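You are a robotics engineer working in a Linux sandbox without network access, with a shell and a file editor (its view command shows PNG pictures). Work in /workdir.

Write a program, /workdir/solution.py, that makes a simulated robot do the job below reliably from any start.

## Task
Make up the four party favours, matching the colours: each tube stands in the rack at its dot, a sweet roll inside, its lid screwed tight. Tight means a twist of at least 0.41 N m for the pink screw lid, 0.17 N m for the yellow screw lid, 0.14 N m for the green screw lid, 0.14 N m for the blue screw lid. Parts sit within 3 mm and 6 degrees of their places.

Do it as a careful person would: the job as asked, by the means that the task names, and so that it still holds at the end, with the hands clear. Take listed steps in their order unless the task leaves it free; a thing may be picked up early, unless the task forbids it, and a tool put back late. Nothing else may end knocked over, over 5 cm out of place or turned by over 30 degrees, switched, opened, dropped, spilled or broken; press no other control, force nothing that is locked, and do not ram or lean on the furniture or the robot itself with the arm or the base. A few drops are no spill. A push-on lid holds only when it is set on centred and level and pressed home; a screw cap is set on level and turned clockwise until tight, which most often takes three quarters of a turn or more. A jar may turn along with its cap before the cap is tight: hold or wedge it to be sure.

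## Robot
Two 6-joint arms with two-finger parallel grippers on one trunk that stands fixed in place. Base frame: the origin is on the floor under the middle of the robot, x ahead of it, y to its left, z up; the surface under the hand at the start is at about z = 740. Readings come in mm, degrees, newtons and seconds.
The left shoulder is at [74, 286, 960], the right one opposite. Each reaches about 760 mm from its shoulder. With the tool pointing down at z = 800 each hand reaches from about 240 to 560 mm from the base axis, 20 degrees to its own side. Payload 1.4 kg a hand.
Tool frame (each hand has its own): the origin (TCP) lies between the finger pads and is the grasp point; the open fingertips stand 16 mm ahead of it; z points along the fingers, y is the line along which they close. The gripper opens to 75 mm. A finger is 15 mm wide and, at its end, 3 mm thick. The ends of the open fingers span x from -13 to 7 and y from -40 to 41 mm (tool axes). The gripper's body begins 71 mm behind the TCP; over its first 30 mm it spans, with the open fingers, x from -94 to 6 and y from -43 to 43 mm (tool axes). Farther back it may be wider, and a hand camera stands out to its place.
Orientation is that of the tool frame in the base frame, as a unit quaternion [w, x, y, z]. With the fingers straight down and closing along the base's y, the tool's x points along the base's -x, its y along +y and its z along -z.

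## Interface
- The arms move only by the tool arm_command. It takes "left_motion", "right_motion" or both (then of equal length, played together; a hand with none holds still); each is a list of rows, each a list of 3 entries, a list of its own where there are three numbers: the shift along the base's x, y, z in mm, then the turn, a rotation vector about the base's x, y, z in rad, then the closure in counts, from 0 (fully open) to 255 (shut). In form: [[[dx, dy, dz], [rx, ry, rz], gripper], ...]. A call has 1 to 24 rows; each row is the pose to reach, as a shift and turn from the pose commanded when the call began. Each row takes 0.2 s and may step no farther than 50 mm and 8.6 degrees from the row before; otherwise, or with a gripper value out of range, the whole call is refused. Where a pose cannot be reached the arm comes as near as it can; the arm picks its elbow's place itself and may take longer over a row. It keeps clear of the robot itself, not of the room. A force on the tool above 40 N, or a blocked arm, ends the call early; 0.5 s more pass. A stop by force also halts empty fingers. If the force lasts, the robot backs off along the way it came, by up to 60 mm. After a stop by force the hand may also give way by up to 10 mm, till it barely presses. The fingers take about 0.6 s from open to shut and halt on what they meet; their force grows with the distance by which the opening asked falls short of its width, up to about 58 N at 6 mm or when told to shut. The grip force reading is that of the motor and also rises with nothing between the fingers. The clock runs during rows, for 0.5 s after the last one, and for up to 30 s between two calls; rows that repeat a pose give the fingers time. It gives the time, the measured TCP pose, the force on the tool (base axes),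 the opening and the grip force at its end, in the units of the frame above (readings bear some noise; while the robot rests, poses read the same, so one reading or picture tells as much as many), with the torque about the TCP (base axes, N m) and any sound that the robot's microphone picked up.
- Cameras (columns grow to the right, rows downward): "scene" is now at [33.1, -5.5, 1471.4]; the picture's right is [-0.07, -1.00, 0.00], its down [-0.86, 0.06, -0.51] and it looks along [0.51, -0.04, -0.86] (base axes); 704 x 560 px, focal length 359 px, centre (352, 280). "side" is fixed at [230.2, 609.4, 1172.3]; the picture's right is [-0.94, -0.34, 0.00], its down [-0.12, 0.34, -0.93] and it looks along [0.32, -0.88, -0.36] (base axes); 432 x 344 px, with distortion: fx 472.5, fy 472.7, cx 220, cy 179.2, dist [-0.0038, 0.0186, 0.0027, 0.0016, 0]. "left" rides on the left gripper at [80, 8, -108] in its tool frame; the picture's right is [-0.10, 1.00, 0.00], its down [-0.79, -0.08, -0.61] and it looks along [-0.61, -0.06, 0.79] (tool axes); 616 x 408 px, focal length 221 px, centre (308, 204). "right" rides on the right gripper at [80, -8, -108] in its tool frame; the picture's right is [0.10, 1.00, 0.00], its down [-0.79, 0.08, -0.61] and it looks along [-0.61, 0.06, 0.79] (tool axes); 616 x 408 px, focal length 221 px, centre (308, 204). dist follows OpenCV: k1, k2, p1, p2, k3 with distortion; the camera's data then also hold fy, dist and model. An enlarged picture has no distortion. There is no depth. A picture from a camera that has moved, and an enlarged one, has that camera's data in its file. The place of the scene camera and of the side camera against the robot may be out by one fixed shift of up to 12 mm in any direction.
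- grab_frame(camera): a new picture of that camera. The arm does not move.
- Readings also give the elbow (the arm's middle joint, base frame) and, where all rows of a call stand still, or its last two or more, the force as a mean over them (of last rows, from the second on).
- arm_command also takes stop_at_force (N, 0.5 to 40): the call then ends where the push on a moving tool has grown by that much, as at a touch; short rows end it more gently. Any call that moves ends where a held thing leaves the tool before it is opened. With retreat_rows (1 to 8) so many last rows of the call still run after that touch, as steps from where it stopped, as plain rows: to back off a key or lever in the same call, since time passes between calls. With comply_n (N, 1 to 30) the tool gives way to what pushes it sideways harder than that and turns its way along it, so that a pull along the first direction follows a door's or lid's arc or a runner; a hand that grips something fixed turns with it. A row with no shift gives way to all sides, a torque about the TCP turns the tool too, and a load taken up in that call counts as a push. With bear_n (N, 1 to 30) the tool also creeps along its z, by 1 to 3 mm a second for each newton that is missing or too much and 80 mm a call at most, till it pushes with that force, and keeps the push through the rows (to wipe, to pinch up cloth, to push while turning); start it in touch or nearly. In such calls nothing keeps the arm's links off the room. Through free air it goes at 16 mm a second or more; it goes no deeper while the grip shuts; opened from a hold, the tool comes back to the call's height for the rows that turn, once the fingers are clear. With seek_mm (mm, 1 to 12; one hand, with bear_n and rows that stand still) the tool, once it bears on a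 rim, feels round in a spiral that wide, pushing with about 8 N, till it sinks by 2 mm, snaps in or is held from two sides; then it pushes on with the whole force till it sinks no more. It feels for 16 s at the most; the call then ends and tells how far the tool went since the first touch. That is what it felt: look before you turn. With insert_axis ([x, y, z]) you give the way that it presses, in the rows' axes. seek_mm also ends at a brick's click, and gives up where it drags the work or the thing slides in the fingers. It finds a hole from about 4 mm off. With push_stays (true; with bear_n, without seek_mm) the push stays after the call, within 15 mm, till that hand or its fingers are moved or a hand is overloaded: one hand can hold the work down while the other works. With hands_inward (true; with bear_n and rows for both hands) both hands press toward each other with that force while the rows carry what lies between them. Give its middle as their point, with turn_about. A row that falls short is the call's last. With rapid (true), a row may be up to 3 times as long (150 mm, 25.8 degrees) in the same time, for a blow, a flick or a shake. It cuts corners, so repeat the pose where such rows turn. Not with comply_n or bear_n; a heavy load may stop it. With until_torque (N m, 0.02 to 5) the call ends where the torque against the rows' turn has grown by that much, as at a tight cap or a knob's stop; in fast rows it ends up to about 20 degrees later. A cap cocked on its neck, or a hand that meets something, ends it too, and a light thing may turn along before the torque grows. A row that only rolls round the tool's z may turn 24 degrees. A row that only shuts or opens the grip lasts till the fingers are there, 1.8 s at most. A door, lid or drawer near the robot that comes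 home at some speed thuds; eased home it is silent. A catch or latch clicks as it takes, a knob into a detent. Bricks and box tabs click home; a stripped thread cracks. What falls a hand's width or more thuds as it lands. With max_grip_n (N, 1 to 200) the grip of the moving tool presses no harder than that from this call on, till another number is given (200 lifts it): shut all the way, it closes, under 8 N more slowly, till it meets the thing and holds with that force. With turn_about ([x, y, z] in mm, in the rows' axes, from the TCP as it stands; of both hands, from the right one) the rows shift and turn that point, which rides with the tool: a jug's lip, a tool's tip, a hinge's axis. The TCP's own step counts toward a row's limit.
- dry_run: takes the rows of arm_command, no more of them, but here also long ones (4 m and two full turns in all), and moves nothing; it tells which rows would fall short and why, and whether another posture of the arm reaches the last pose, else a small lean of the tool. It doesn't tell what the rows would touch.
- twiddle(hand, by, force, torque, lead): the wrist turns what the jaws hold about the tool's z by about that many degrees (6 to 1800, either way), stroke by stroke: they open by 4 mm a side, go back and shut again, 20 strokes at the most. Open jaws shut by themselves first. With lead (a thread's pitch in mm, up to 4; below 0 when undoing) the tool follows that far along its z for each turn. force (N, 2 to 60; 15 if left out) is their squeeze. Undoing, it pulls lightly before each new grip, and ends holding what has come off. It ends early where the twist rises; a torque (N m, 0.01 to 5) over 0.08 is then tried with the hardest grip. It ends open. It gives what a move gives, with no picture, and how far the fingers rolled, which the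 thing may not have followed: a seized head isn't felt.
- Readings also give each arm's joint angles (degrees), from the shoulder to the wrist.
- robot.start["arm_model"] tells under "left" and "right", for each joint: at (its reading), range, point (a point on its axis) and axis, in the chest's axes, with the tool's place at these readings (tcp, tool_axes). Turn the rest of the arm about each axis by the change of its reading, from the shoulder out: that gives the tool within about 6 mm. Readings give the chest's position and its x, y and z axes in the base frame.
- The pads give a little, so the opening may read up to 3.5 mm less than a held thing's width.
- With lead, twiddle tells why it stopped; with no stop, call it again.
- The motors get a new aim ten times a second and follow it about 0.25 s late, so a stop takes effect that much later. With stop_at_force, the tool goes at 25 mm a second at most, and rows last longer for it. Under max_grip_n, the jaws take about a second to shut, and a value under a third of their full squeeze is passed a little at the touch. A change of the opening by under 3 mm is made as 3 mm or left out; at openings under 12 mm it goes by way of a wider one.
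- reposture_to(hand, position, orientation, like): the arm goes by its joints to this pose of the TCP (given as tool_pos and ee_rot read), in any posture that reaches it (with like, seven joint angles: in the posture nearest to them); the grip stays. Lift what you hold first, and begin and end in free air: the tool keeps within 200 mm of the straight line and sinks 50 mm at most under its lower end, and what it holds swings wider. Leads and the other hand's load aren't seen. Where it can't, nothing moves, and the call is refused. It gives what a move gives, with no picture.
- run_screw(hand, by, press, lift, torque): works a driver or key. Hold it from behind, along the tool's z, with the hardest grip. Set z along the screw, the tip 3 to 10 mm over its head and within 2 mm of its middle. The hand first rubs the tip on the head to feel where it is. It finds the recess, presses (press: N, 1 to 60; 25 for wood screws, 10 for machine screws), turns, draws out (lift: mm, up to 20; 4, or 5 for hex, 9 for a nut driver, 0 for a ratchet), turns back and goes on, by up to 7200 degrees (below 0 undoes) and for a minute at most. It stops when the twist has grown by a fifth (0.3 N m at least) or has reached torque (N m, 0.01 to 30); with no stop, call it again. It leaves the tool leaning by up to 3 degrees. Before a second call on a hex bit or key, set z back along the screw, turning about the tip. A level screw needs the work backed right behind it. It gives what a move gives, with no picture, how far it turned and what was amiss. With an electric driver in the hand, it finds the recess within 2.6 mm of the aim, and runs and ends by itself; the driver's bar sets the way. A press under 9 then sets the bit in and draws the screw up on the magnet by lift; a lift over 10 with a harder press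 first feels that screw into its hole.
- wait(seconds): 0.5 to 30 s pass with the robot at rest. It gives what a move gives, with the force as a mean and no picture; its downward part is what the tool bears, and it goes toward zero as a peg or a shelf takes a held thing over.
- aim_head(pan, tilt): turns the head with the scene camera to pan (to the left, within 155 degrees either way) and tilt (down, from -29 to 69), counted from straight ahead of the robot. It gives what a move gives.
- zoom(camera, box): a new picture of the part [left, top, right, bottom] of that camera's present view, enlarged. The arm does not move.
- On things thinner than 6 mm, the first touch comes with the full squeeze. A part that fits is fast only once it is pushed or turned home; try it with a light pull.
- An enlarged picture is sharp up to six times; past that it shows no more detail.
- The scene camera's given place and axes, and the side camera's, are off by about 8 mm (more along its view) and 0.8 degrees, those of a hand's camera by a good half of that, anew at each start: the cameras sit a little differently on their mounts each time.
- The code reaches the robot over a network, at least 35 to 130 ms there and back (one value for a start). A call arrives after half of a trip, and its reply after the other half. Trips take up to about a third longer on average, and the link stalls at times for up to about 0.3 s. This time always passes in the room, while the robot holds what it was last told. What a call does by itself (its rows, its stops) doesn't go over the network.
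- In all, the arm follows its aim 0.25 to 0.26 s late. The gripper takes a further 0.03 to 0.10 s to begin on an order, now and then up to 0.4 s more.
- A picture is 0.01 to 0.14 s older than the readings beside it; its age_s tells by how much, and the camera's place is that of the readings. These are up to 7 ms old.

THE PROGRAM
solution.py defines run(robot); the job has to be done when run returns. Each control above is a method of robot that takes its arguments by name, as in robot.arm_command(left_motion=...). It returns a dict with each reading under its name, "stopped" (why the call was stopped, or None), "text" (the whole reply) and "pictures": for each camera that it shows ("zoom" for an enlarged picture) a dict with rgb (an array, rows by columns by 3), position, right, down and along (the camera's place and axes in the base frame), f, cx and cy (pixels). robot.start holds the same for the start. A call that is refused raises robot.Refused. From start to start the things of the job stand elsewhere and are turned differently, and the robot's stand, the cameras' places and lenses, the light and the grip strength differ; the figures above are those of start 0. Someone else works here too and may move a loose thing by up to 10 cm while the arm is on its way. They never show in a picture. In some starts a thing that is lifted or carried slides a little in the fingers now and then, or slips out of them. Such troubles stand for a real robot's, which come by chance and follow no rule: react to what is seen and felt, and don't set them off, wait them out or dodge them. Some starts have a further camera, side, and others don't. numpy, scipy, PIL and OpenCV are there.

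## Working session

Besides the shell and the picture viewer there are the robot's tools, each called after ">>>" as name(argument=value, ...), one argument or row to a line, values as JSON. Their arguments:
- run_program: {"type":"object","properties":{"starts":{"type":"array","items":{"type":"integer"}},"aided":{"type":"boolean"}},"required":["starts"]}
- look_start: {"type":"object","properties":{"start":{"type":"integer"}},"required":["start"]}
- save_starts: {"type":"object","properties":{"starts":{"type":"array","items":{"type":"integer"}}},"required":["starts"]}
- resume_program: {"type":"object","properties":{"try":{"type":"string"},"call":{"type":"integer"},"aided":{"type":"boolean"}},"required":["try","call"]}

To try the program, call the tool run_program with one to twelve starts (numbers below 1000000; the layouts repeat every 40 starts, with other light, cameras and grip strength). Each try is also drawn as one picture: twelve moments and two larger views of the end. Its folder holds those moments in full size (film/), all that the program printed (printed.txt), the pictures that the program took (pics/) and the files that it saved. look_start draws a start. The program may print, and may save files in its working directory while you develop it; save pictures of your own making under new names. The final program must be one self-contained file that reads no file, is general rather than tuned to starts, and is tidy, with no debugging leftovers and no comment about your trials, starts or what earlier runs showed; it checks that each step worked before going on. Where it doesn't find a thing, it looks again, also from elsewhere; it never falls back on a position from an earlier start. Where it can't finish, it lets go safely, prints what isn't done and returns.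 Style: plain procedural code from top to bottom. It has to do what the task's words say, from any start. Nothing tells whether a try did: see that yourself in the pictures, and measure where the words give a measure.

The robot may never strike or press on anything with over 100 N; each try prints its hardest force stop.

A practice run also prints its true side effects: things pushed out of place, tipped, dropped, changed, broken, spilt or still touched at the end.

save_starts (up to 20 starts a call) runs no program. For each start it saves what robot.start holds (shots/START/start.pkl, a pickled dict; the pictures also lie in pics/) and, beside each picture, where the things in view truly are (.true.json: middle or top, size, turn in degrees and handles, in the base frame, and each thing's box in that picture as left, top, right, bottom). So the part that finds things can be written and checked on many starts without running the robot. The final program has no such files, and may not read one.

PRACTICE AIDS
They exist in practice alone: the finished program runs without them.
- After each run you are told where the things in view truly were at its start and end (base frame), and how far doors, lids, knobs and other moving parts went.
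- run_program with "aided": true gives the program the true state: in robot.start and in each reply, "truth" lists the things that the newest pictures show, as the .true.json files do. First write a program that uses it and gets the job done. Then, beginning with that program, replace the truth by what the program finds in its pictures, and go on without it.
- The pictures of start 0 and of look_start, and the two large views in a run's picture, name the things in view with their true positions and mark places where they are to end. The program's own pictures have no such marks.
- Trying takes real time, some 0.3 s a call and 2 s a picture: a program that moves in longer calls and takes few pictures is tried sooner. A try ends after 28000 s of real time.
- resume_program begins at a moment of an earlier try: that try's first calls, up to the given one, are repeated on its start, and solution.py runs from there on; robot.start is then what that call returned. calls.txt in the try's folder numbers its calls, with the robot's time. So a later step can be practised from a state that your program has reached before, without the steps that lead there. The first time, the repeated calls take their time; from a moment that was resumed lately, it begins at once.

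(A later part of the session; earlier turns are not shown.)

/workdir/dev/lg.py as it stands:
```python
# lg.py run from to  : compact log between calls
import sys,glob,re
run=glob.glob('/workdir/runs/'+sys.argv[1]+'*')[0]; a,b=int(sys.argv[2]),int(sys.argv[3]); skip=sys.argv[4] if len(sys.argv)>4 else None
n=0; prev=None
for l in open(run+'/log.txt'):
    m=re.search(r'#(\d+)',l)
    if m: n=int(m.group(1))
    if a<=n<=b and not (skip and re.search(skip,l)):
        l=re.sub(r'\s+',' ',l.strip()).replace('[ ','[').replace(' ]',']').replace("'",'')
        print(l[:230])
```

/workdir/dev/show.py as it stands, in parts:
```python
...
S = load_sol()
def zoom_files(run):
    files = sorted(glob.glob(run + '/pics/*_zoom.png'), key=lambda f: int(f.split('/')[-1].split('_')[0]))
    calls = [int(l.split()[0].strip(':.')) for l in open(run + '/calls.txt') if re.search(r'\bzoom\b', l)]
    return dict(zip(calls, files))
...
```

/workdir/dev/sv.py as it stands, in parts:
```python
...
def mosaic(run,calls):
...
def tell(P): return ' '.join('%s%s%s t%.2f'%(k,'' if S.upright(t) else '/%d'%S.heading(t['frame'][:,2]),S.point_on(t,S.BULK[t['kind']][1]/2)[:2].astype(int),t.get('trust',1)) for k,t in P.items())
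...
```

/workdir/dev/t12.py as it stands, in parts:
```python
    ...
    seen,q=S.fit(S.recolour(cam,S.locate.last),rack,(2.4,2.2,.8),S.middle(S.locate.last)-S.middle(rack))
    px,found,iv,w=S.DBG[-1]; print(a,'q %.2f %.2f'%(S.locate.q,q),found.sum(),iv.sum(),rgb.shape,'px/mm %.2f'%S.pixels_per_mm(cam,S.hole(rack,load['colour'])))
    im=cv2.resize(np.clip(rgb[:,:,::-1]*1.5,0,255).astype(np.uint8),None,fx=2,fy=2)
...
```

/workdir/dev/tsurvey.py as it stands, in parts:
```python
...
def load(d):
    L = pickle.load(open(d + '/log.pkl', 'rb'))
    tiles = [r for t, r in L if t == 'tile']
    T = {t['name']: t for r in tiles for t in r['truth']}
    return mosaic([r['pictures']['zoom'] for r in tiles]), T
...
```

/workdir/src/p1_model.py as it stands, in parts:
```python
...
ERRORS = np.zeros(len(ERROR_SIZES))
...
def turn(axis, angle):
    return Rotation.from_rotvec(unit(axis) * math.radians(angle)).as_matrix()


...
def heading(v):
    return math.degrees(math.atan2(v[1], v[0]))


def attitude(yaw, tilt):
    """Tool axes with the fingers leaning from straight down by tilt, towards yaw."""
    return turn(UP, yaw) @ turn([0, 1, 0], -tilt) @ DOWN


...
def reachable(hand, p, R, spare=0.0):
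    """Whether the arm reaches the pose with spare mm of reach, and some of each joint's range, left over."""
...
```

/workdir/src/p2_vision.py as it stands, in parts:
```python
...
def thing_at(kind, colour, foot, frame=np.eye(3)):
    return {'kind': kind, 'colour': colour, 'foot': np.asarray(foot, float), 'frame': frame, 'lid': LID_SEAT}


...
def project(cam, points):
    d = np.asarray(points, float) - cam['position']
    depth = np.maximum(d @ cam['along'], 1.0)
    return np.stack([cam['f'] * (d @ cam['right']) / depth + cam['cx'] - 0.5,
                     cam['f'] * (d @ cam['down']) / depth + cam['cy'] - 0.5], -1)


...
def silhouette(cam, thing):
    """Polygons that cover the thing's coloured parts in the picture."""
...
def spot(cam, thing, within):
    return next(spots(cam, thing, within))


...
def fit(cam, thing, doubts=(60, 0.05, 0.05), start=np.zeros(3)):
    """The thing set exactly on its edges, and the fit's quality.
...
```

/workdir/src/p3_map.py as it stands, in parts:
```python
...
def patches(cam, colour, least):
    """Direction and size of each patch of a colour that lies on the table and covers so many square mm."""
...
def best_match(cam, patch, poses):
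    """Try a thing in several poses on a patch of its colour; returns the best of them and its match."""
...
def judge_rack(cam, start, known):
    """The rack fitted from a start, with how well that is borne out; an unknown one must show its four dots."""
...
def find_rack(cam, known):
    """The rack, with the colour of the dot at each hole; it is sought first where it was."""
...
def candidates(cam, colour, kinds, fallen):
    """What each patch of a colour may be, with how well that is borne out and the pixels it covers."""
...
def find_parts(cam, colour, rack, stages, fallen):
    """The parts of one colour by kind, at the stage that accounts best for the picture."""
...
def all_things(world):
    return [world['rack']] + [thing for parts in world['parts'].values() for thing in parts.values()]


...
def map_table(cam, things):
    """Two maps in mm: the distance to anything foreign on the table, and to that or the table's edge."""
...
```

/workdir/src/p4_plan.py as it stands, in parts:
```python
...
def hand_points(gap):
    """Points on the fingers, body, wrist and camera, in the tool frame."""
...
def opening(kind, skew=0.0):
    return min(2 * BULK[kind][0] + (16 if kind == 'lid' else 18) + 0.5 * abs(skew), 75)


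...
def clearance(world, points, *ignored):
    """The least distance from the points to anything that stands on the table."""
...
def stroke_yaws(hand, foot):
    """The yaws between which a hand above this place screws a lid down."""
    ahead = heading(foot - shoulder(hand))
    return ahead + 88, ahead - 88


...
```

```bash
cd /workdir/dev; python3 lg.py 026_start66 395 476 | cut -c1-215
```

```text
#395 634.1 l n4 [326. 3.4 839.1] err [-0.3 -0.1 -2.6] 0.2 j6 2 F [1.9 -1.2 2.9] Tz -0.02 -0.02 gap 39.7 55.6
> let_go
#396 635.3 l n2 [326. 3.4 839.] err [-0. -0. -0.1] 0.4 j6 2 F [1.7 -1.4 1.7] Tz 0.01 0.0 gap 54.7 0.0
#397 636.9 l n5 [326.6 4.3 879.2] err [0.6 0.9 -1.9] 0.0 j6 2 F [2.7 -1.8 -0.6] Tz -0.04 0.01 gap 54.7 0.1
#398 638.4 l n5 [325.6 4.4 918.9] err [-1. 0.1 -0.3] 0.2 j6 2 F [0.1 -0.2 -1.5] Tz 0.02 0.01 gap 54.7 0.1
#399 643.0 l n20 [250.1 436. 1020.5] err [0.3 -0. 0.9] 0.2 j6 -31 F [-1.7 -0.2 -0.6] Tz 0.01 0.0 gap 54.7 0.1
SURVEY #401 rack [548.9 -157.5] p:rac[560 -255]1.00 y:lid[415 -58]0.70,rol[303 -259]0.63,tub[456 134]0.72 g:lid[230 -162]0.58,fil[406 58]0.44 b:cap[326 3]0.67
true green lid [232, -168, 749] y-13 t0 | roll [403, 47, 782] y67 t0 | tube [403, 48, 785] y45 t0
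true blue lid [326, -6, 824] y-22 t0 | roll [325, -4, 782] y-57 t0 | tube [326, -6, 785] y-99 t0
STEP blue right room 67 capped -> rack [536.9 -59.2 748.] tilt 30
> approach
#402 648.2 r n2 [250.7 -426. 1021.5] err [0. 0.1 0.] 0.0 j6 -32 F [-0.4 0.2 0.] Tz -0.01 0.03 gap 59.2 0.1
#403 652.8 r n20 [323.7 -0.9 883.8] err [-0. -1.9 -0.] 0.2 j6 0 F [-1.3 -2.2 0.7] Tz 0.01 0.01 gap 59.2 0.0
fit #404 blue capped q1.14 [327.7 6.4 741.4] moved [1.2 1.8 1.4] lean [-0. -0.7] lid 75.7 lid [326, -6, 824] y-22 t0 | roll [325, -4, 782] y-57 t0 | tube [326, -6, 785] y-99 t0
learn r blue capped [1.2 1.8 1.4] -> [0.9 1.3 1.2] [0. -0.6]
#405 653.9 r n2 [325.3 2.5 864.2] err [0.6 0.7 0.9] 0.1 j6 0 F [-1.7 -1.1 1.3] Tz -0.02 -0.01 gap 59.2 0.1
> close_in
fit #406 blue capped q1.10 [327.2 5.4 741.4] moved [0. -0.5 0.2] lean [0.2 -0.7] lid 75.6 lid [326, -6, 824] y-22 t0 | roll [325, -4, 782] y-57 t0 | tube [326, -6, 785] y-99 t0
#407 656.1 r n3 [325.1 2.4 834.9] err [0.2 1.1 -0.4] 0.1 j6 0 F [0.3 0.5 1.1] Tz -0.02 -0.03 gap 59.2 0.0 {stop_at_force: 20}
#408 657.9 r n3 [324.9 2.7 834.1] err [-0.2 0.3 -0.8] 0.2 j6 1 F [-0.6 -0.4 0.] Tz 0.0 -0.01 gap 40.0 37.6 {max_grip_n: 40}
> lift
#409 659.3 r n4 [323.5 2.4 854.2] err [-1.4 -0.4 -1.9] 0.2 j6 1 F [-0.1 -0.8 -1.7] Tz 0.01 -0.01 gap 40.0 37.4
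fit #410 blue capped q1.08 [325.5 4.8 761.6] moved [-0.6 0.4 0.1] lean [-0.1 -0.2] lid 75.6 lid [324, -6, 844] y-23 t0 | roll [324, -5, 802] y-58 t0 | tube [325, -7, 805] y-99 t0
> bring_over
#411 661.0 r n4 [323.8 1.5 895.] err [0.3 -0.8 0.8] 0.0 j6 1 F [1.3 -0.2 -2.] Tz 0.0 0.01 gap 40.0 37.4
#412 664.4 r n14 [533.8 -59.5 898.1] err [-0.5 0.9 1.5] 0.2 j6 2 F [-6.1 -2.4 -0.8] Tz 0.01 -0.03 gap 40.0 37.2
fit #413 blue capped q1.17 [536.5 -58.4 805.1] moved [0.3 0.1 -0.4] lean [0.2 0.2] lid 75.7 lid [532, -67, 891] y-46 t0 | roll [532, -65, 848] y-81 t0 | tube [532, -67, 851] y-122 t0
fit #413 brown rack q0.91 [544.6 -153.4 739.2] moved [-4.2 4.1 -0.8] lean [0.2 0.]
both: [-3.8 -3.3 32.]
learn r brown rack [-4.2 4.1 -0.8] -> [-3.5 3.7 -0.6] [0.1 0.1]
> line_up
#414 666.0 r n4 [528.4 -53.5 884.7] err [0.3 -1. -1.5] 0.3 j6 3 F [3.2 1.7 -0.7] Tz 0.01 0.01 gap 40.0 36.8
#415 667.9 r n6 [529.6 -56.2 879.1] err [-0.8 0.7 0.9] 0.3 j6 3 F [0.3 0.6 0.] Tz 0.05 -0.01 gap 40.0 37.2
fit #416 blue capped q1.12 [532.2 -55. 786.3] moved [-0.2 -0. 0.1] lean [0.2 0.1] lid 75.7 lid [528, -63, 872] y-47 t0 | roll [528, -62, 829] y-82 t0 | tube [528, -63, 832] y-123 t0
fit #416 brown rack q0.96 [544.8 -153.4 739.3] moved [-0.5 0.4 -0.1] lean [0.1 -0.1]
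both: [0.3 0.4 12.8]
> line_up
#417 669.9 r n6 [530.1 -57.3 871.6] err [0.1 -0.4 0.8] 0.2 j6 3 F [0.4 -0.1 0.1] Tz -0.03 -0.01 gap 40.0 37.8
fit #418 blue capped q1.09 [533.2 -55.7 778.6] moved [0.1 0. -0.2] lean [-0. -0.1] lid 75.7 lid [528, -65, 864] y-46 t0 | roll [529, -63, 822] y-81 t0 | tube [528, -64, 825] y-123 t0
fit #418 brown rack q0.93 [545. -153.2 739.3] moved [0.1 0.2 -0.] lean [0. -0.]
both: [-0.7 -0.4 5.3]
#419 671.9 r n6 [530.1 -56.6 870.7] err [0.2 0.2 -0.4] 0.3 j6 3 F [-2.5 -0.6 -1.2] Tz -0.02 -0.01 gap 40.0 37.2
fit #420 blue capped q1.12 [532.6 -55.3 777.8] moved [-0.1 -0. 0.1] lean [0.3 0.1] lid 75.8 lid [528, -64, 863] y-46 t0 | roll [529, -62, 821] y-81 t0 | tube [528, -64, 824] y-123 t0
fit #420 brown rack q0.93 [544.7 -153.4 739.2] moved [-0.4 -0.2 -0.1] lean [-0. -0.1]
both: [-0.1 -0.1 4.5]
> sink
#421 674.3 r n8 [530. -57. 855.4] err [-0. -0.5 0.2] 0.0 j6 3 F [-0.3 0.7 0.7] Tz 0.01 0.02 gap 40.0 37.1
fit #422 blue capped q1.04 [533.5 -55.1 762.3] moved [0.4 0.3 -0.2] lean [-0.3 -0.3] lid 75.8 lid [528, -65, 848] y-46 t0 | roll [529, -63, 806] y-81 t0 | tube [528, -65, 809] y-123 t0
fit #422 brown rack q0.90 [544.6 -152.9 739.2] moved [-0. 0.5 -0.] lean [-0. -0.1]
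both: [-0.5 -1.1 -11.]
sunk 11 free
> sink
#423 676.6 r n7 [529.5 -57.1 840.9] err [-0.5 -0.1 0.5] 0.1 j6 3 F [-1. 0.5 -0.3] Tz -0.02 -0.01 gap 40.0 37.4
fit #424 blue capped q1.00 [533.1 -55.2 748.] moved [-0.1 -0. 0.1] lean [-0.4 -0.3] lid 75.8 lid [528, -65, 834] y-46 t0 | roll [528, -63, 791] y-81 t0 | tube [528, -65, 794] y-123 t0
fit #424 brown rack q0.89 [544.3 -152.9 739.1] moved [-0.3 0.1 -0.1] lean [-0.1 -0.]
both: [-0.6 -0.8 -25.1]
sunk 26.0 free
> let_go
#425 678.0 r n2 [531.2 -56.3 841.3] err [1.7 0.8 0.4] 0.5 j6 3 F [0.3 -0.1 -0.1] Tz -0.01 0.04 gap 55.0 0.0
#426 679.6 r n5 [530.5 -56.5 883.] err [-0.7 -0.2 -3.4] 0.1 j6 3 F [-0.3 0.2 -1.1] Tz 0.01 0.02 gap 55.0 0.0
#427 681.2 r n5 [532.3 -55.8 925.1] err [1.9 0.7 2.1] 0.1 j6 3 F [-1. 0.4 -1.] Tz -0.03 0.02 gap 55.0 0.1
#428 686.0 r n21 [252. -426. 1019.8] err [-0. -0.4 -0.3] 0.2 j6 -32 F [0.4 -0.6 -0.9] Tz -0.02 0.0 gap 55.0 0.1
SURVEY #430 rack [548.9 -157.5] p:rac[560 -255]1.00 y:lid[415 -58]0.70,rol[303 -259]0.62,tub[456 134]0.75 g:lid[230 -162]0.58,fil[406 58]0.43 b:rac[536 -59]1.00
true green lid [232, -168, 749] y-13 t0 | roll [403, 47, 782] y67 t0 | tube [403, 48, 785] y45 t0
STEP green right room 21 lid -> None [330. 0. 740.] tilt 10
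> approach
#431 691.8 r n2 [251.3 -426. 1019.9] err [-0.7 0. 0.1] 0.2 j6 -32 F [0.2 0.3 0.9] Tz 0.0 0.03 gap 57.9 0.0
#432 695.4 r n15 [231.8 -161.9 806.6] err [-0.3 -0.6 1.8] 0.4 j6 1 F [-0.7 -0.4 1.2] Tz 0.01 0.01 gap 57.9 0.1
fit #433 green lid q0.85 [232.1 -160.2 741.3] moved [1.2 1.9 1.3] lean [-0. -0.] lid [232, -168, 749] y-13 t0 | roll [403, 47, 782] y67 t0 | tube [403, 48, 785] y45 t0
learn r green lid [1.2 1.9 1.3] -> [1. 1.6 1.1] [-0. -0.]
#434 696.5 r n2 [233.3 -159.8 782.2] err [0.2 -0.2 -1.7] 0.2 j6 2 F [-0.8 -1. 1.5] Tz 0.01 -0.01 gap 57.9 0.0
> close_in
fit #435 green lid q0.68 [232. -160.6 740.5] moved [0.1 -0.1 -0.6] lean [-0. -0.] lid [232, -168, 749] y-13 t0 | roll [403, 47, 782] y67 t0 | tube [403, 48, 785] y45 t0
#436 698.5 r n2 [233.3 -159.9 762.1] err [0.1 -0.1 1.3] 0.3 j6 2 F [-1.2 -0.3 1.2] Tz -0.03 0.0 gap 57.9 0.0 {stop_at_force: 20}
#437 700.5 r n3 [233.7 -159.3 761.7] err [0.4 0.6 -0.4] 0.3 j6 2 F [-1.1 -0.8 0.6] Tz -0.01 0.03 gap 39.7 39.0 {max_grip_n: 42}
> lift
#438 701.9 r n4 [233.1 -159.8 783.1] err [-0.6 -0.6 -0.6] 0.2 j6 2 F [0.6 -0.5 -0.9] Tz -0.02 0.01 gap 39.7 39.3
fit #439 green lid q0.65 [232.1 -160.5 762.7] moved [0.8 0.7 0.8] lean [0.3 -0.1] lid [232, -167, 770] y-13 t0 | roll [403, 47, 782] y67 t0 | tube [403, 48, 785] y45 t0
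> set_on_table
#440 707.0 r n20 [330. 2.3 791.5] err [0.5 1.4 1.1] 0.4 j6 -61 F [-1.1 -2.4 0.9] Tz 0.01 0.01 gap 39.7 39.0
fit #441 green lid q0.80 [330.6 1.6 770.9] moved [0. 0.1 -0.1] lean [-0.4 -0.6] lid [331, -10, 777] y71 t1 | roll [403, 47, 782] y67 t0 | tube [403, 48, 785] y45 t0
#442 708.2 r n2 [329.4 0.6 778.8] err [-0.1 -0.3 0.3] 0.3 j6 -62 F [-1.5 -2.4 0.9] Tz 0.0 0.03 gap 39.7 39.4
> lower_till_touch
#443 710.5 r n16 [328.8 0.4 763.8] err [-0.6 -0.2 30.] 0.3 j6 -62 F [-1.3 -1.8 0.7] Tz 0.0 0.02 gap 39.7 38.9 {stop_at_force: 6} stopped in row 8 (right hand): the force on the tool changed by as much as was asked; 
#444 712.1 r n5 [328.7 0.5 762.8] err [-0.1 0.2 3.] 0.3 j6 -62 F [-2.5 -3.2 4.7] Tz 0.03 -0.01 gap 39.7 39.0
#445 713.5 r n4 [329.6 0.3 763.4] err [0.9 -0.2 -2.4] 0.1 j6 -62 F [0.6 1. 0.2] Tz 0.02 0.02 gap 39.7 38.9
> let_go
#446 714.6 r n2 [329. -0.2 762.7] err [-0.6 -0.5 -0.7] 0.2 j6 -62 F [1.3 1.2 -0.9] Tz 0.03 0.0 gap 52.8 0.0
#447 716.2 r n5 [328.8 0.3 801.7] err [-0.2 0.5 -0.6] 0.4 j6 -62 F [-0.1 0.6 0.2] Tz 0.02 0.01 gap 52.8 0.1
#448 717.8 r n5 [328.9 0.5 839.9] err [0. 0.1 -1.8] 0.1 j6 -62 F [0.6 0.3 -1.1] Tz 0.04 0.0 gap 52.8 0.0
#449 723.0 r n23 [309.1 -382. 987.9] err [0.4 -0.6 1.3] 0.3 j6 -38 F [-0.6 0.2 -0.5] Tz 0.0 0.02 gap 52.8 0.2
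#450 724.8 r n6 [253.1 -427.2 1020.] err [1. -1.5 0.] 0.3 j6 -32 F [0.5 0.7 -0.9] Tz 0.02 0.02 gap 52.8 0.1
SURVEY #452 rack [548.9 -157.5] p:rac[560 -255]1.00 y:lid[415 -58]0.62,rol[303 -259]0.65,tub[456 134]0.73 g:cap[316 -1]0.64 b:rac[536 -59]1.00
true green lid [330, -11, 749] y72 t0 | roll [403, 47, 782] y67 t0 | tube [403, 48, 785] y45 t0
STEP green right room 8 screw
> screw_down
> approach
#453 727.2 r n2 [252.5 -426.7 1019.9] err [-0.6 0.5 -0.1] 0.1 j6 -32 F [0.8 -0.4 1.2] Tz 0.03 0.02 gap 58.6 0.1
#454 732.4 r n23 [368.5 -138.9 920.] err [-2.6 0.6 1.3] 0.8 j6 -67 F [-2. -1.7 -1.1] Tz 0.0 0.05 gap 58.6 0.1
#455 735.0 r n10 [317.9 -1.6 881.1] err [1.4 -0.2 -0.9] 0.5 j6 -81 F [-1.2 -2.3 0.8] Tz -0.02 0.0 gap 58.6 0.0
fit #456 green capped q0.49 [330.5 -0.8 741.2] moved [14.9 0.3 1.2] lean [0.8 -0.3] lid 1.8 lid [330, -11, 749] y72 t0 | roll [403, 47, 782] y67 t0 | tube [403, 48, 785] y45 t0
learn r green capped [14.9 0.3 1.2] -> [14.3 0.3 1.2] [0.8 -0.3]
#457 736.4 r n2 [331.4 -2.1 862.] err [0.2 -0.7 0.4] 0.2 j6 -83 F [-1.1 -0.3 1.6] Tz -0.04 0.05 gap 58.6 0.0
> close_in
fit #458 green capped q0.47 [330.5 -1.9 741.3] moved [0.5 -1. 0.1] lean [0.7 -0.2] lid 1.2 lid [330, -11, 749] y72 t0 | roll [403, 47, 782] y67 t0 | tube [403, 48, 785] y45 t0
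#459 738.7 r n2 [331. -0.8 836.6] err [-0.7 1.5 0.3] 0.4 j6 -83 F [-1. -0.7 1.5] Tz 0.0 -0.01 gap 58.6 0.1 {stop_at_force: 20}
#460 741.3 r n3 [331. -1.7 835.4] err [0. -0.9 -1.2] 0.4 j6 -83 F [-0.7 -0.4 -1.2] Tz -0.01 0.02 gap 0.0 43.8 {max_grip_n: 40}
TROUBLE #460 the grip has the wrong width
the grip has the wrong width; looking again
#461 742.6 r n2 [331.6 -1.1 835.4] err [0.6 0.6 -0.] 0.1 j6 -83 F [1.6 1.8 0.8] Tz -0.02 0.02 gap 53.4 0.1
#462 744.2 r n5 [331. -0.4 873.9] err [-0.7 0.7 -1.5] 0.1 j6 -83 F [0. 0.4 -0.8] Tz 0.01 0.02 gap 53.4 0.0
#463 749.4 r n23 [337.6 -346.6 980.] err [1.4 0.9 2.4] 0.5 j6 -47 F [1.8 -0.4 0.3] Tz -0.01 -0.01 gap 53.4 0.1
#464 752.0 r n10 [251.9 -426.9 1019.6] err [0.1 -0.8 -0.4] 0.4 j6 -32 F [1. -0.1 0.2] Tz 0.0 -0.02 gap 53.4 0.1
SURVEY #466 rack [548.9 -157.5] p:rac[560 -255]1.00 y:lid[415 -58]0.61,rol[303 -259]0.64,tub[456 134]0.71 g:cap[316 -1]0.64 b:rac[536 -59]1.00
true pink lid [554, -261, 832] y174 t0 | roll [554, -261, 790] y34 t0 | tube [554, -261, 793] y-171 t0
true yellow lid [412, -67, 749] y7 t0 | roll [303, -260, 778] y94 t0 | tube [451, 121, 785] y-122 t0
true green lid [330, -11, 749] y72 t0 | roll [403, 47, 782] y67 t0 | tube [403, 48, 785] y45 t0
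true blue lid [528, -64, 832] y-46 t0 | roll [528, -63, 790] y-81 t0 | tube [528, -64, 793] y-122 t0
STEP green right room 8 screw
> screw_down
> approach
#467 759.5 r n2 [251.3 -426.9 1019.5] err [-0.6 -0. -0.1] 0.4 j6 -32 F [0.2 0.7 -0.9] Tz 0.0 0.03 gap 59.2 0.0
#468 764.7 r n23 [372.2 -152.6 922.] err [-0.6 -0.3 0.1] 0.3 j6 -66 F [-2.5 -1.8 -0.6] Tz -0.01 0.02 gap 59.2 0.0
#469 767.3 r n10 [317.2 -0.5 882.6] err [0.9 0.9 0.6] 0.2 j6 -81 F [0.7 0.8 -0.1] Tz 0.04 0.02 gap 59.2 0.0
fit #470 green capped q0.48 [330. -1.1 740.7] moved [13.9 -0.3 0.7] lean [0.3 -0.6] lid 2.1 lid [330, -11, 749] y72 t0 | roll [403, 47, 782] y67 t0 | tube [403, 48, 785] y45 t0
learn r green capped [13.9 -0.3 0.7] -> [13.4 -0.3 0.7] [0.3 -0.5]
#471 768.7 r n2 [329.6 -2.2 861.5] err [-0.4 -0.1 0.6] 0.3 j6 -83 F [-3. -2.2 -0.1] Tz -0.03 -0.02 gap 59.2 0.1
> close_in
fit #472 green capped q0.51 [329.3 -1.5 740.9] moved [-0.1 -0.3 0.2] lean [0.3 -0.5] lid 1.5 lid [330, -11, 749] y72 t0 | roll [403, 47, 782] y67 t0 | tube [403, 48, 785] y45 t0
#473 770.9 r n2 [330.2 -3.7 837.3] err [0.3 -1.3 1.4] 0.1 j6 -83 F [-0.3 0.8 0.7] Tz 0.01 0.01 gap 59.2 0.2 {stop_at_force: 20}
#474 771.9 r n2 [329.6 -2.5 834.9] err [-0.2 -0.1 -1.] 0.4 j6 -83 F [-0.2 -0.6 0.4] Tz 0.0 -0.01 gap 59.2 0.1 {stop_at_force: 20}
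#475 774.5 r n3 [329.5 -1.5 834.2] err [-0.1 1. -0.7] 0.2 j6 -83 F [0. 0. 0.6] Tz 0.01 -0.02 gap 0.0 42.9 {max_grip_n: 40}
TROUBLE #475 the grip has the wrong width
the grip has the wrong width; looking again
#476 775.9 r n2 [329.7 -1.7 834.2] err [0.2 -0.2 -0.] 0.1 j6 -83 F [0.1 0.3 -0.2] Tz 0.0 0.03 gap 53.1 0.0
```

```bash
cd /workdir/dev; grep -h "^SURVEY\|^STEP" ../runs/026_start70/log.txt | cut -c1-230 | tail -32
```

```text
STEP yellow left room 30 roll -> tube [403.8 159.7 770. ] tilt 30
SURVEY #69 rack [586.9 -38.3] p:lid[473 -49]0.80,rol[ 422 -167]0.88,tub[388 251]0.87 y:lid[474  78]0.94,fil[403 159]0.43 g:lid[401 -61]0.93,rol[ 490 -161]0.89,tub[331 168]0.73 b:lid[348  87]0.92,rol[ 341 -193]0.85,tub[524 183]0.73
STEP yellow left room 18 lid -> filled [403.9 159.7 820. ] tilt 0
SURVEY #103 rack [586.9 -38.3] p:lid[473 -49]0.81,rol[ 422 -167]0.87,tub[388 251]0.87 y:cap[403 156]0.79 g:lid[401 -61]0.92,rol[ 490 -161]0.88,tub[331 168]0.74 b:lid[348  87]0.93,rol[ 341 -193]0.84,tub[524 183]0.73
STEP yellow left room 8 screw
SURVEY #180 rack [586.9 -38.3] p:lid[473 -49]0.82,rol[ 422 -167]0.87,tub[388 251]0.87 y:cap[405 158]0.81 g:lid[401 -61]0.93,rol[ 490 -161]0.89,tub[331 168]0.73 b:lid[348  87]0.89,rol[ 341 -193]0.85,tub[524 183]0.74
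STEP yellow right room 20 capped -> rack [592.2  -5.8 748. ] tilt 40
SURVEY #233 rack [586.9 -38.3] p:lid[473 -49]0.82,rol[ 422 -167]0.88,tub[388 251]0.87 y:rac[592  -5]1.00 g:lid[401 -61]0.93,rol[ 490 -161]0.89,tub[331 168]0.72 b:lid[348  87]0.93,rol[ 341 -193]0.85,tub[524 183]0.74
STEP green right room 30 roll -> tube [331.7 168.8 770. ] tilt 30
SURVEY #267 rack [586.9 -38.3] p:lid[473 -49]0.82,rol[ 422 -167]0.89,tub[388 251]0.87 y:rac[592  -5]1.00 g:lid[401 -61]0.93,fil[331 167]0.44 b:lid[348  87]0.89,rol[ 341 -193]0.85,tub[524 183]0.74
STEP green left room 25 lid -> filled [331.3 167.8 820. ] tilt 10
SURVEY #295 rack [587.  -38.3] p:lid[473 -49]0.78,rol[ 422 -167]0.88,tub[388 251]0.87 y:rac[592  -5]1.00 g:cap[330 167]0.83 b:lid[348  87]0.89,rol[ 341 -193]0.85,tub[524 183]0.73
STEP green left room 8 screw
SURVEY #365 rack [586.9 -38.3] p:lid[473 -49]0.81,rol[ 423 -167]0.89,tub[388 251]0.87 y:rac[592  -5]1.00 g:cap[331 168]0.86 b:lid[348  87]0.92,rol[ 341 -193]0.83,tub[524 183]0.73
STEP green right room 18 capped -> rack [581.7 -70.9 748. ] tilt 30
SURVEY #404 rack [586.9 -38.4] p:lid[473 -49]0.79,rol[ 422 -167]0.90,tub[388 251]0.87 y:rac[592  -5]1.00 g:rac[581 -70]1.00 b:lid[348  87]0.93,rol[ 341 -193]0.85,tub[524 183]0.75
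STEP blue left room 70 tube -> None [375.   0. 740.] tilt 10
SURVEY #426 rack [587.  -38.4] p:lid[473 -49]0.80,rol[ 422 -167]0.89,tub[388 251]0.87 y:rac[592  -5]1.00 g:rac[581 -70]1.00 b:lid[348  87]0.93,rol[ 341 -193]0.83,tub[375  -1]0.62
STEP blue right room 53 roll -> tube [375.3  -1.  770. ] tilt 10
SURVEY #461 rack [586.9 -38.4] p:lid[473 -49]0.80,rol[ 422 -167]0.89,tub[388 251]0.87 y:rac[592  -5]1.00 g:rac[581 -70]1.00 b:lid[348  87]0.92,fil[375  -1]0.40
STEP blue right room 18 lid -> filled [375.1  -1.1 820. ] tilt 10
SURVEY #493 rack [587.  -38.3] p:lid[473 -49]0.80,rol[ 422 -167]0.90,tub[388 251]0.87 y:rac[592  -5]1.00 g:rac[581 -70]1.00 b:cap[374  -2]0.82
STEP blue right room 8 screw
SURVEY #569 rack [586.9 -38.3] p:lid[473 -49]0.77,rol[ 422 -167]0.87,tub[388 251]0.87 y:rac[592  -5]1.00 g:rac[581 -70]1.00 b:cap[375  -1]0.85
STEP blue right room 18 capped -> rack [ 571.1 -136.1  748. ] tilt 30
SURVEY #599 rack [587.  -38.4] p:lid[473 -49]0.80,rol[ 422 -167]0.89,tub[388 251]0.87 y:rac[592  -5]1.00 g:rac[581 -70]1.00 b:rac[ 571 -136]1.00
STEP pink right room 46 roll -> None [375.   0. 740.] tilt 0
SURVEY #620 rack [587.  -38.4] p:lid[473 -49]0.78,rol[375  -1]0.79,tub[388 251]0.88 y:rac[592  -5]1.00 g:rac[581 -70]1.00 b:rac[ 571 -136]1.00
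STEP pink left room 24 roll -> tube [388.3 251.3 770. ] tilt 0
SURVEY #649 rack [587.  -38.4] p:lid[473 -49]0.78,fil[388 251]0.66 y:rac[592  -5]1.00 g:rac[581 -71]1.00 b:rac[ 571 -136]1.00
STEP pink left room 19 lid -> filled [388.4 251.3 820. ] tilt 20
SURVEY #677 rack [587.  -38.4] p:cap[387 251]0.55 y:rac[592  -5]1.00 g:rac[581 -71]1.00 b:rac[ 571 -136]1.00
```

```bash
cd /workdir/dev; export OMP_NUM_THREADS=1 OPENBLAS_NUM_THREADS=1; cat sv.py; ls ../runs/026_start66 ../runs/026_start66/pics | head -20; sed -n 450,454p ../runs/026_start66/calls.txt | cut -c1-200
```

```text
# scene pictures of a run
from show import *
import json, time
np.set_printoptions(precision=1,suppress=True,linewidth=200)
def part(run,call):
    f=zoom_files(run)[call]; j=json.load(open(f[:-4]+'.json')); return f,j
def mosaic(run,calls):
    parts=[]
    for c in calls:
        f,j=part(run,c); parts.append({**{k:np.array(j[k],float) for k in ('position','right','down','along','f','cx','cy')},'rgb':picture(run,c)})
    a=parts[0]; h,w=a['rgb'].shape[:2]
    W=int(max(a['cx']-p['cx'] for p in parts)+w); H=int(max(a['cy']-p['cy'] for p in parts)+h)
    rgb=np.zeros((H,W,3),np.uint8)
    for p in parts: cv2.warpAffine(p['rgb'],np.array([[1,0,a['cx']-p['cx']],[0,1,a['cy']-p['cy']]]),(W,H),rgb,borderMode=cv2.BORDER_TRANSPARENT)
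    return S.develop({**a,'rgb':rgb})
def tell(P): return ' '.join('%s%s%s t%.2f'%(k,'' if S.upright(t) else '/%d'%S.heading(t['frame'][:,2]),S.point_on(t,S.BULK[t['kind']][1]/2)[:2].astype(int),t.get('trust',1)) for k,t in P.items())
if __name__=='__main__':
    run='/workdir/runs/018_start46'; print(part(run,208)[1])
../runs/026_start66:
calls.txt
film
film.png
fits.pkl
log.txt
pics
printed.txt
solution.py

../runs/026_start66/pics:
000_left.json
000_left.png
000_right.json
000_right.png
000_scene.json
000_scene.png
000_side.json
000_side.png
003_zoom.json
450 724.8 s arm_command
451 724.9 s zoom
452 725.0 s zoom
453 727.2 s arm_command
454 732.4 s arm_command
```

```bash
cd /workdir/dev; export OMP_NUM_THREADS=1 OPENBLAS_NUM_THREADS=1; cat > t13.py <<'E'
from sv import *
run='/workdir/runs/026_start66'
cam=mosaic(run,[451,452])
F=S.candidates(cam,'green',{'lid','roll','tube','filled','capped'},False)
for t in F: print(t['kind'],t['foot'],'lid %.1f'%t['lid'],'trust %.2f'%t['trust'],'match %.2f'%S.spot(cam,t,2)[1],t['covers'].sum())
u=S.project(cam,[370,20,770]).astype(int)
crop=lambda im: cv2.resize(im[u[1]-110:u[1]+90,u[0]-110:u[0]+110],None,fx=2.5,fy=2.5)
fil=[t for t in F if t['kind']=='filled'][0]
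im=cam['rgb'][:,:,::-1].copy(); m=cv2.cvtColor((cam['green']*255).astype(np.uint8),cv2.COLOR_GRAY2BGR)
for p in S.silhouette(cam,fil): cv2.polylines(m,[np.round(p).astype(np.int32)],True,(0,0,255),1)
cv2.imwrite('m.png',np.hstack([crop(im),crop(m)]))
run='/workdir/runs/026_start70'
cam=mosaic(run,[676,677]); rack=S.find_rack(cam,None)
parts={c:S.find_parts(cam,c,rack,S.STAGES,False) for c in S.COLOURS}; w={'rack':rack,'parts':parts}
w['foreign'],w['room']=S.map_table(cam,S.all_things(w)); S.ERRORS[:]=pickle.load(open(run+'/fits.pkl','rb'))[2]
t=parts['pink']['capped']; print(tell(parts['pink']),t['lid']); p=t['foot']+95*S.UP; pts=S.hand_points(S.opening('capped'))
axes=[S.attitude(y,0) for y in np.linspace(*S.stroke_yaws('left',p),9)]
print([S.reachable('left',p+50*S.UP,R,4) for R in axes],np.array([S.clearance(w,p+pts@R.T,t) for R in axes]))
E
python3 t13.py
```

```text
filled [406.2  58.6 740. ] lid 76.0 trust 0.44 match 0.57 1317
tube [406.2  58.7 740. ] lid 76.0 trust 0.63 match 0.82 356
lid [434.2  63.3 740. ] lid 76.0 trust 0.22 match 0.51 1471
filled [309.5  -1.7 740. ] lid 76.0 trust 0.29 match 0.40 1283
tube [309.4  -1.4 740. ] lid 76.0 trust 0.35 match 0.45 303
lid [330.8  -1.2 740. ] lid 76.0 trust 0.47 match 0.92 1669
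capped [316.4  -1.4 740. ] lid 36.4 trust 0.64 match 0.89 1879
capped[387 251] t0.55 80.45361997544885
[np.True_, np.True_, np.True_, np.True_, np.True_, np.True_, np.True_, np.True_, np.True_] [26.8 17.4  9.8  7.2  7.2 10.4 19.6 30.8 29.6]
```

View /workdir/dev/m.png

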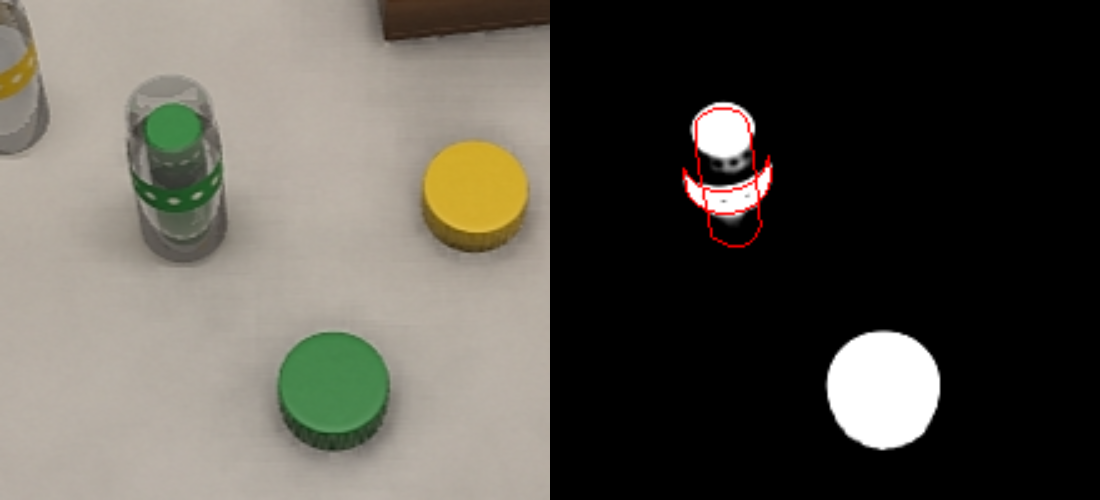

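```bash
cd /workdir/dev; export OMP_NUM_THREADS=1 OPENBLAS_NUM_THREADS=1; cat > t14.py <<'E'
from sv import *
import re
for run in sorted(glob.glob('/workdir/runs/02[56]*')):
    n=int(re.search(r'SURVEY #(\d+)',open(run+'/log.txt').read()).group(1))
    Z=zoom_files(run); calls=[c for c in sorted(Z) if c<=n and json.load(open(Z[c][:-4]+'.json'))['position'][2]>1300][:2]
    cam=mosaic(run,calls); rack=S.find_rack(cam,None)
    r,q=S.fit(cam,rack,(60,15,.05)); out=[]
    for c in S.COLOURS:
        P=S.find_parts(cam,c,rack,S.STAGES,False)
        if 'lid' in P:
            l,ql=S.fit(cam,P['lid'],(60,15,.05)); out.append((l['foot'][2]-740,ql,S.fit(cam,P['lid'])[1]))
    out=np.array(out)
    print(run[-2:],'rack dz %.1f q %.2f'%(r['foot'][2]-740,q),'lid dz',out[:,0],'q free %.2f fixed %.2f'%(out[:,1].mean(),out[:,2].mean()),flush=True)
E
python3 t14.py
```

```text
50 rack dz 16.3 q 0.94 lid dz [ 1.5 12.8 15.6 16.8] q free 0.90 fixed 0.77
53 rack dz -10.2 q 0.86 lid dz [-5.1 -7.1 -6.2 -6. ] q free 0.95 fixed 0.94
54 rack dz 14.4 q 0.96 lid dz [ 2.6 13.1 16.3 14.8] q free 0.95 fixed 0.81
55 rack dz 12.0 q 0.85 lid dz [ 4.2  7.3 10.3  8.3] q free 0.95 fixed 0.92
56 rack dz 2.5 q 0.95 lid dz [-0.2 -3.3 -0.4 -0.2] q free 0.96 fixed 0.96
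57 rack dz 4.7 q 0.96 lid dz [1.1 3.3 2.6 3.6] q free 0.96 fixed 0.96
58 rack dz 4.2 q 0.96 lid dz [-3.   1.   4.9  5.7] q free 0.91 fixed 0.92
59 rack dz 6.8 q 0.88 lid dz [0.4 3.5 8.  6.2] q free 0.94 fixed 0.94
60 rack dz 2.7 q 0.93 lid dz [ 0.2 -3.2 -0.6 -0.9] q free 0.97 fixed 0.97Traceback (most recent call last):
  File "/workdir/dev/t14.py", line 7, in <module>
    r,q=S.fit(cam,rack,(60,15,.05)); out=[]
        ~~~~~^^^^^^^^^^^^^^^^^^^^^^
  File "sol", line 435, in fit
  File "sol", line 193, in middle
TypeError: 'NoneType' object is not subscriptable
```

```bash
cd /workdir/dev; export OMP_NUM_THREADS=1 OPENBLAS_NUM_THREADS=1; sed -i 's/    r,q=S.fit(cam,rack/    if not rack: print(run,calls,"no rack"); continue\n    r,q=S.fit(cam,rack/; s/02\[56\]\*/02[56]_start[67]*/' t14.py; python3 t14.py; grep -m2 SURVEY ../runs/025_start61/log.txt | cut -c1-250; head -30 ../runs/025_start61/calls.txt | tr '\n' ';'
```

```text
60 rack dz 2.7 q 0.93 lid dz [ 0.2 -3.2 -0.6 -0.9] q free 0.97 fixed 0.97
/workdir/runs/025_start61 [11, 12] no rack
67 rack dz -13.2 q 0.93 lid dz [ -7.6 -15.  -11.3 -11.3] q free 0.97 fixed 0.93
79 rack dz 14.2 q 0.89 lid dz [ 7.5  8.8 12.5 14. ] q free 0.93 fixed 0.85
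62 rack dz 12.4 q 0.95 lid dz [ 1.1  6.4 10.8 11. ] q free 0.92 fixed 0.89
63 rack dz -5.3 q 0.96 lid dz [-7.8 -4.8 -2.7 -2.2] q free 0.96 fixed 0.95
64 rack dz 2.9 q 0.87 lid dz [ 1.  -1.6  2.7  0.4] q free 0.97 fixed 0.97
65 rack dz -10.6 q 0.87 lid dz [-7.  -9.1 -2.4 -2.7] q free 0.91 fixed 0.90
66 rack dz 22.7 q 0.88 lid dz [ 3.8 17.3 23.5 21.7] q free 0.88 fixed 0.66
68 rack dz -5.2 q 0.94 lid dz [-1.2 -2.2 -0.2  0.4] q free 0.97 fixed 0.97
69 rack dz -8.4 q 0.96 lid dz [-8.5 -9.1 -1.4 -0.9] q free 0.91 fixed 0.89
70 rack dz 9.2 q 0.95 lid dz [4.2 4.  8.7 9. ] q free 0.96 fixed 0.95
71 rack dz -5.6 q 0.93 lid dz [-4.6 -9.2 -4.8 -6.2] q free 0.98 fixed 0.96
72 rack dz -1.7 q 0.95 lid dz [-2.   1.8  0.1  2.1] q free 0.96 fixed 0.96
73 rack dz -13.5 q 0.95 lid dz [ -9.3 -16.1 -14.4 -13.5] q free 0.95 fixed 0.82
74 rack dz -1.4 q 0.95 lid dz [-1.2 -4.8  0.5 -4.2] q free 0.95 fixed 0.95
SURVEY #24 rack [592.4 -71. ] p:lid[ 456 -144]0.84,rol[ 405 -202]0.75,tub[345   0]0.66 y:lid/101[472 -43]0.31,rol[ 354 -204]0.63,tub[483 149]0.34 g:lid[347 -86]0.91,rol/124[ 505 -292]0.74,tub[362 117]0.35 b:lid[ 352 -145]0.88,rol[ 425 -132]0.43,tub[4
SURVEY #95 rack [582.9 -68.1] p:lid[ 465 -134]0.84,fil[348   2]0.55 y:lid[474 -16]0.91,rol[ 349 -202]0.82,tub[477 151]0.72 g:lid[359 -74]0.92,rol[ 471 -192]0.89,tub[360 129]0.72 b:lid[ 346 -142]0.87,rol[ 416 -129]0.70,tub[425  92]0.66
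1 1.0 s arm_command;2 4.0 s arm_command;3 4.1 s zoom;4 7.3 s arm_command;5 8.3 s arm_command;6 11.3 s arm_command;7 11.4 s zoom;8 14.7 s arm_command;9 15.8 s aim_head;10 15.9 s grab_frame;11 16.0 s zoom;12 16.1 s zoom;13 17.4 s zoom;14 17.4 s zoom;15 17.5 s zoom;16 17.6 s zoom;17 17.7 s zoom;18 17.8 s zoom;19 22.6 s arm_command;20 22.7 s zoom;21 25.9 s arm_command;22 40.7 s arm_command;23 40.8 s zoom;24 44.0 s arm_command;25 51.8 s arm_command;26 51.9 s zoom;27 52.0 s zoom;28 52.2 s zoom;29 54.5 s arm_command;30 54.6 s zoom;
```

```bash
cd /workdir/dev; export OMP_NUM_THREADS=1 OPENBLAS_NUM_THREADS=1; cat > t15.py <<'E'
from sv import *
import itertools
run='/workdir/runs/025_start61'
cam=mosaic(run,[11,12])
poses=[S.thing_at('rack','brown',[0,0,740],S.turn(S.UP,y)) for y in range(0,180,4)]
im=cam['rgb'][:,:,::-1].copy()
for patch in S.patches(cam,'brown',6000):
    place,match=S.best_match(cam,patch,poses); print(place['foot'],S.heading(place['frame'][:,0]),match,patch[1])
    for yaw,shift in itertools.product((0,180),(0,-10,10)):
        start={**place,'foot':place['foot']+shift*place['frame'][:,0],'frame':place['frame']@S.turn(S.UP,yaw)}
        r,q=S.fit(cam,start,(60,15,.05)); print('  ',yaw,shift,r['foot'],'%.1f'%S.heading(r['frame'][:,0]),'%.2f %.2f'%(q,S.judge_rack(cam,start,None)['trust']))
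    for p in S.silhouette(cam,place): cv2.polylines(im,[np.round(p).astype(np.int32)],True,(0,0,255),1)
cv2.imwrite('m.png',np.vstack([im,cv2.cvtColor((cam['brown']*255).astype(np.uint8),cv2.COLOR_GRAY2BGR)]))
E
python3 t15.py
```

```text
[ 244.4 -275.7  740. ] 132.0 0.075870580971241 252.839863518815
   0 0 [ 250.3 -280.7  740.2] 132.0 0.03 0.00
   0 -10 [ 253.1 -280.4  742. ] 133.7 0.03 0.00
   0 10 [ 240.5 -266.4  740.7] 134.2 0.02 0.00
   180 0 [ 248.6 -280.   740.8] -48.9 0.04 0.00
   180 -10 [ 256.2 -281.8  738.9] -45.6 0.04 0.00
   180 10 [ 237.2 -265.3  739.9] -47.6 0.01 0.00
[582.5 -67.5 740. ] 76.0 0.562900722026825 139.99913701115443
   0 0 [578.9 -67.8 745. ] 76.3 0.43 0.43
   0 -10 [578.9 -67.8 745. ] 76.3 0.43 0.43
   0 10 [578.9 -67.8 745.1] 76.3 0.43 0.43
   180 0 [579.  -67.8 744.8] -103.7 0.32 0.00
   180 -10 [579.  -67.8 744.8] -103.8 0.32 0.00
   180 10 [579.  -67.8 744.8] -103.7 0.32 0.00
```

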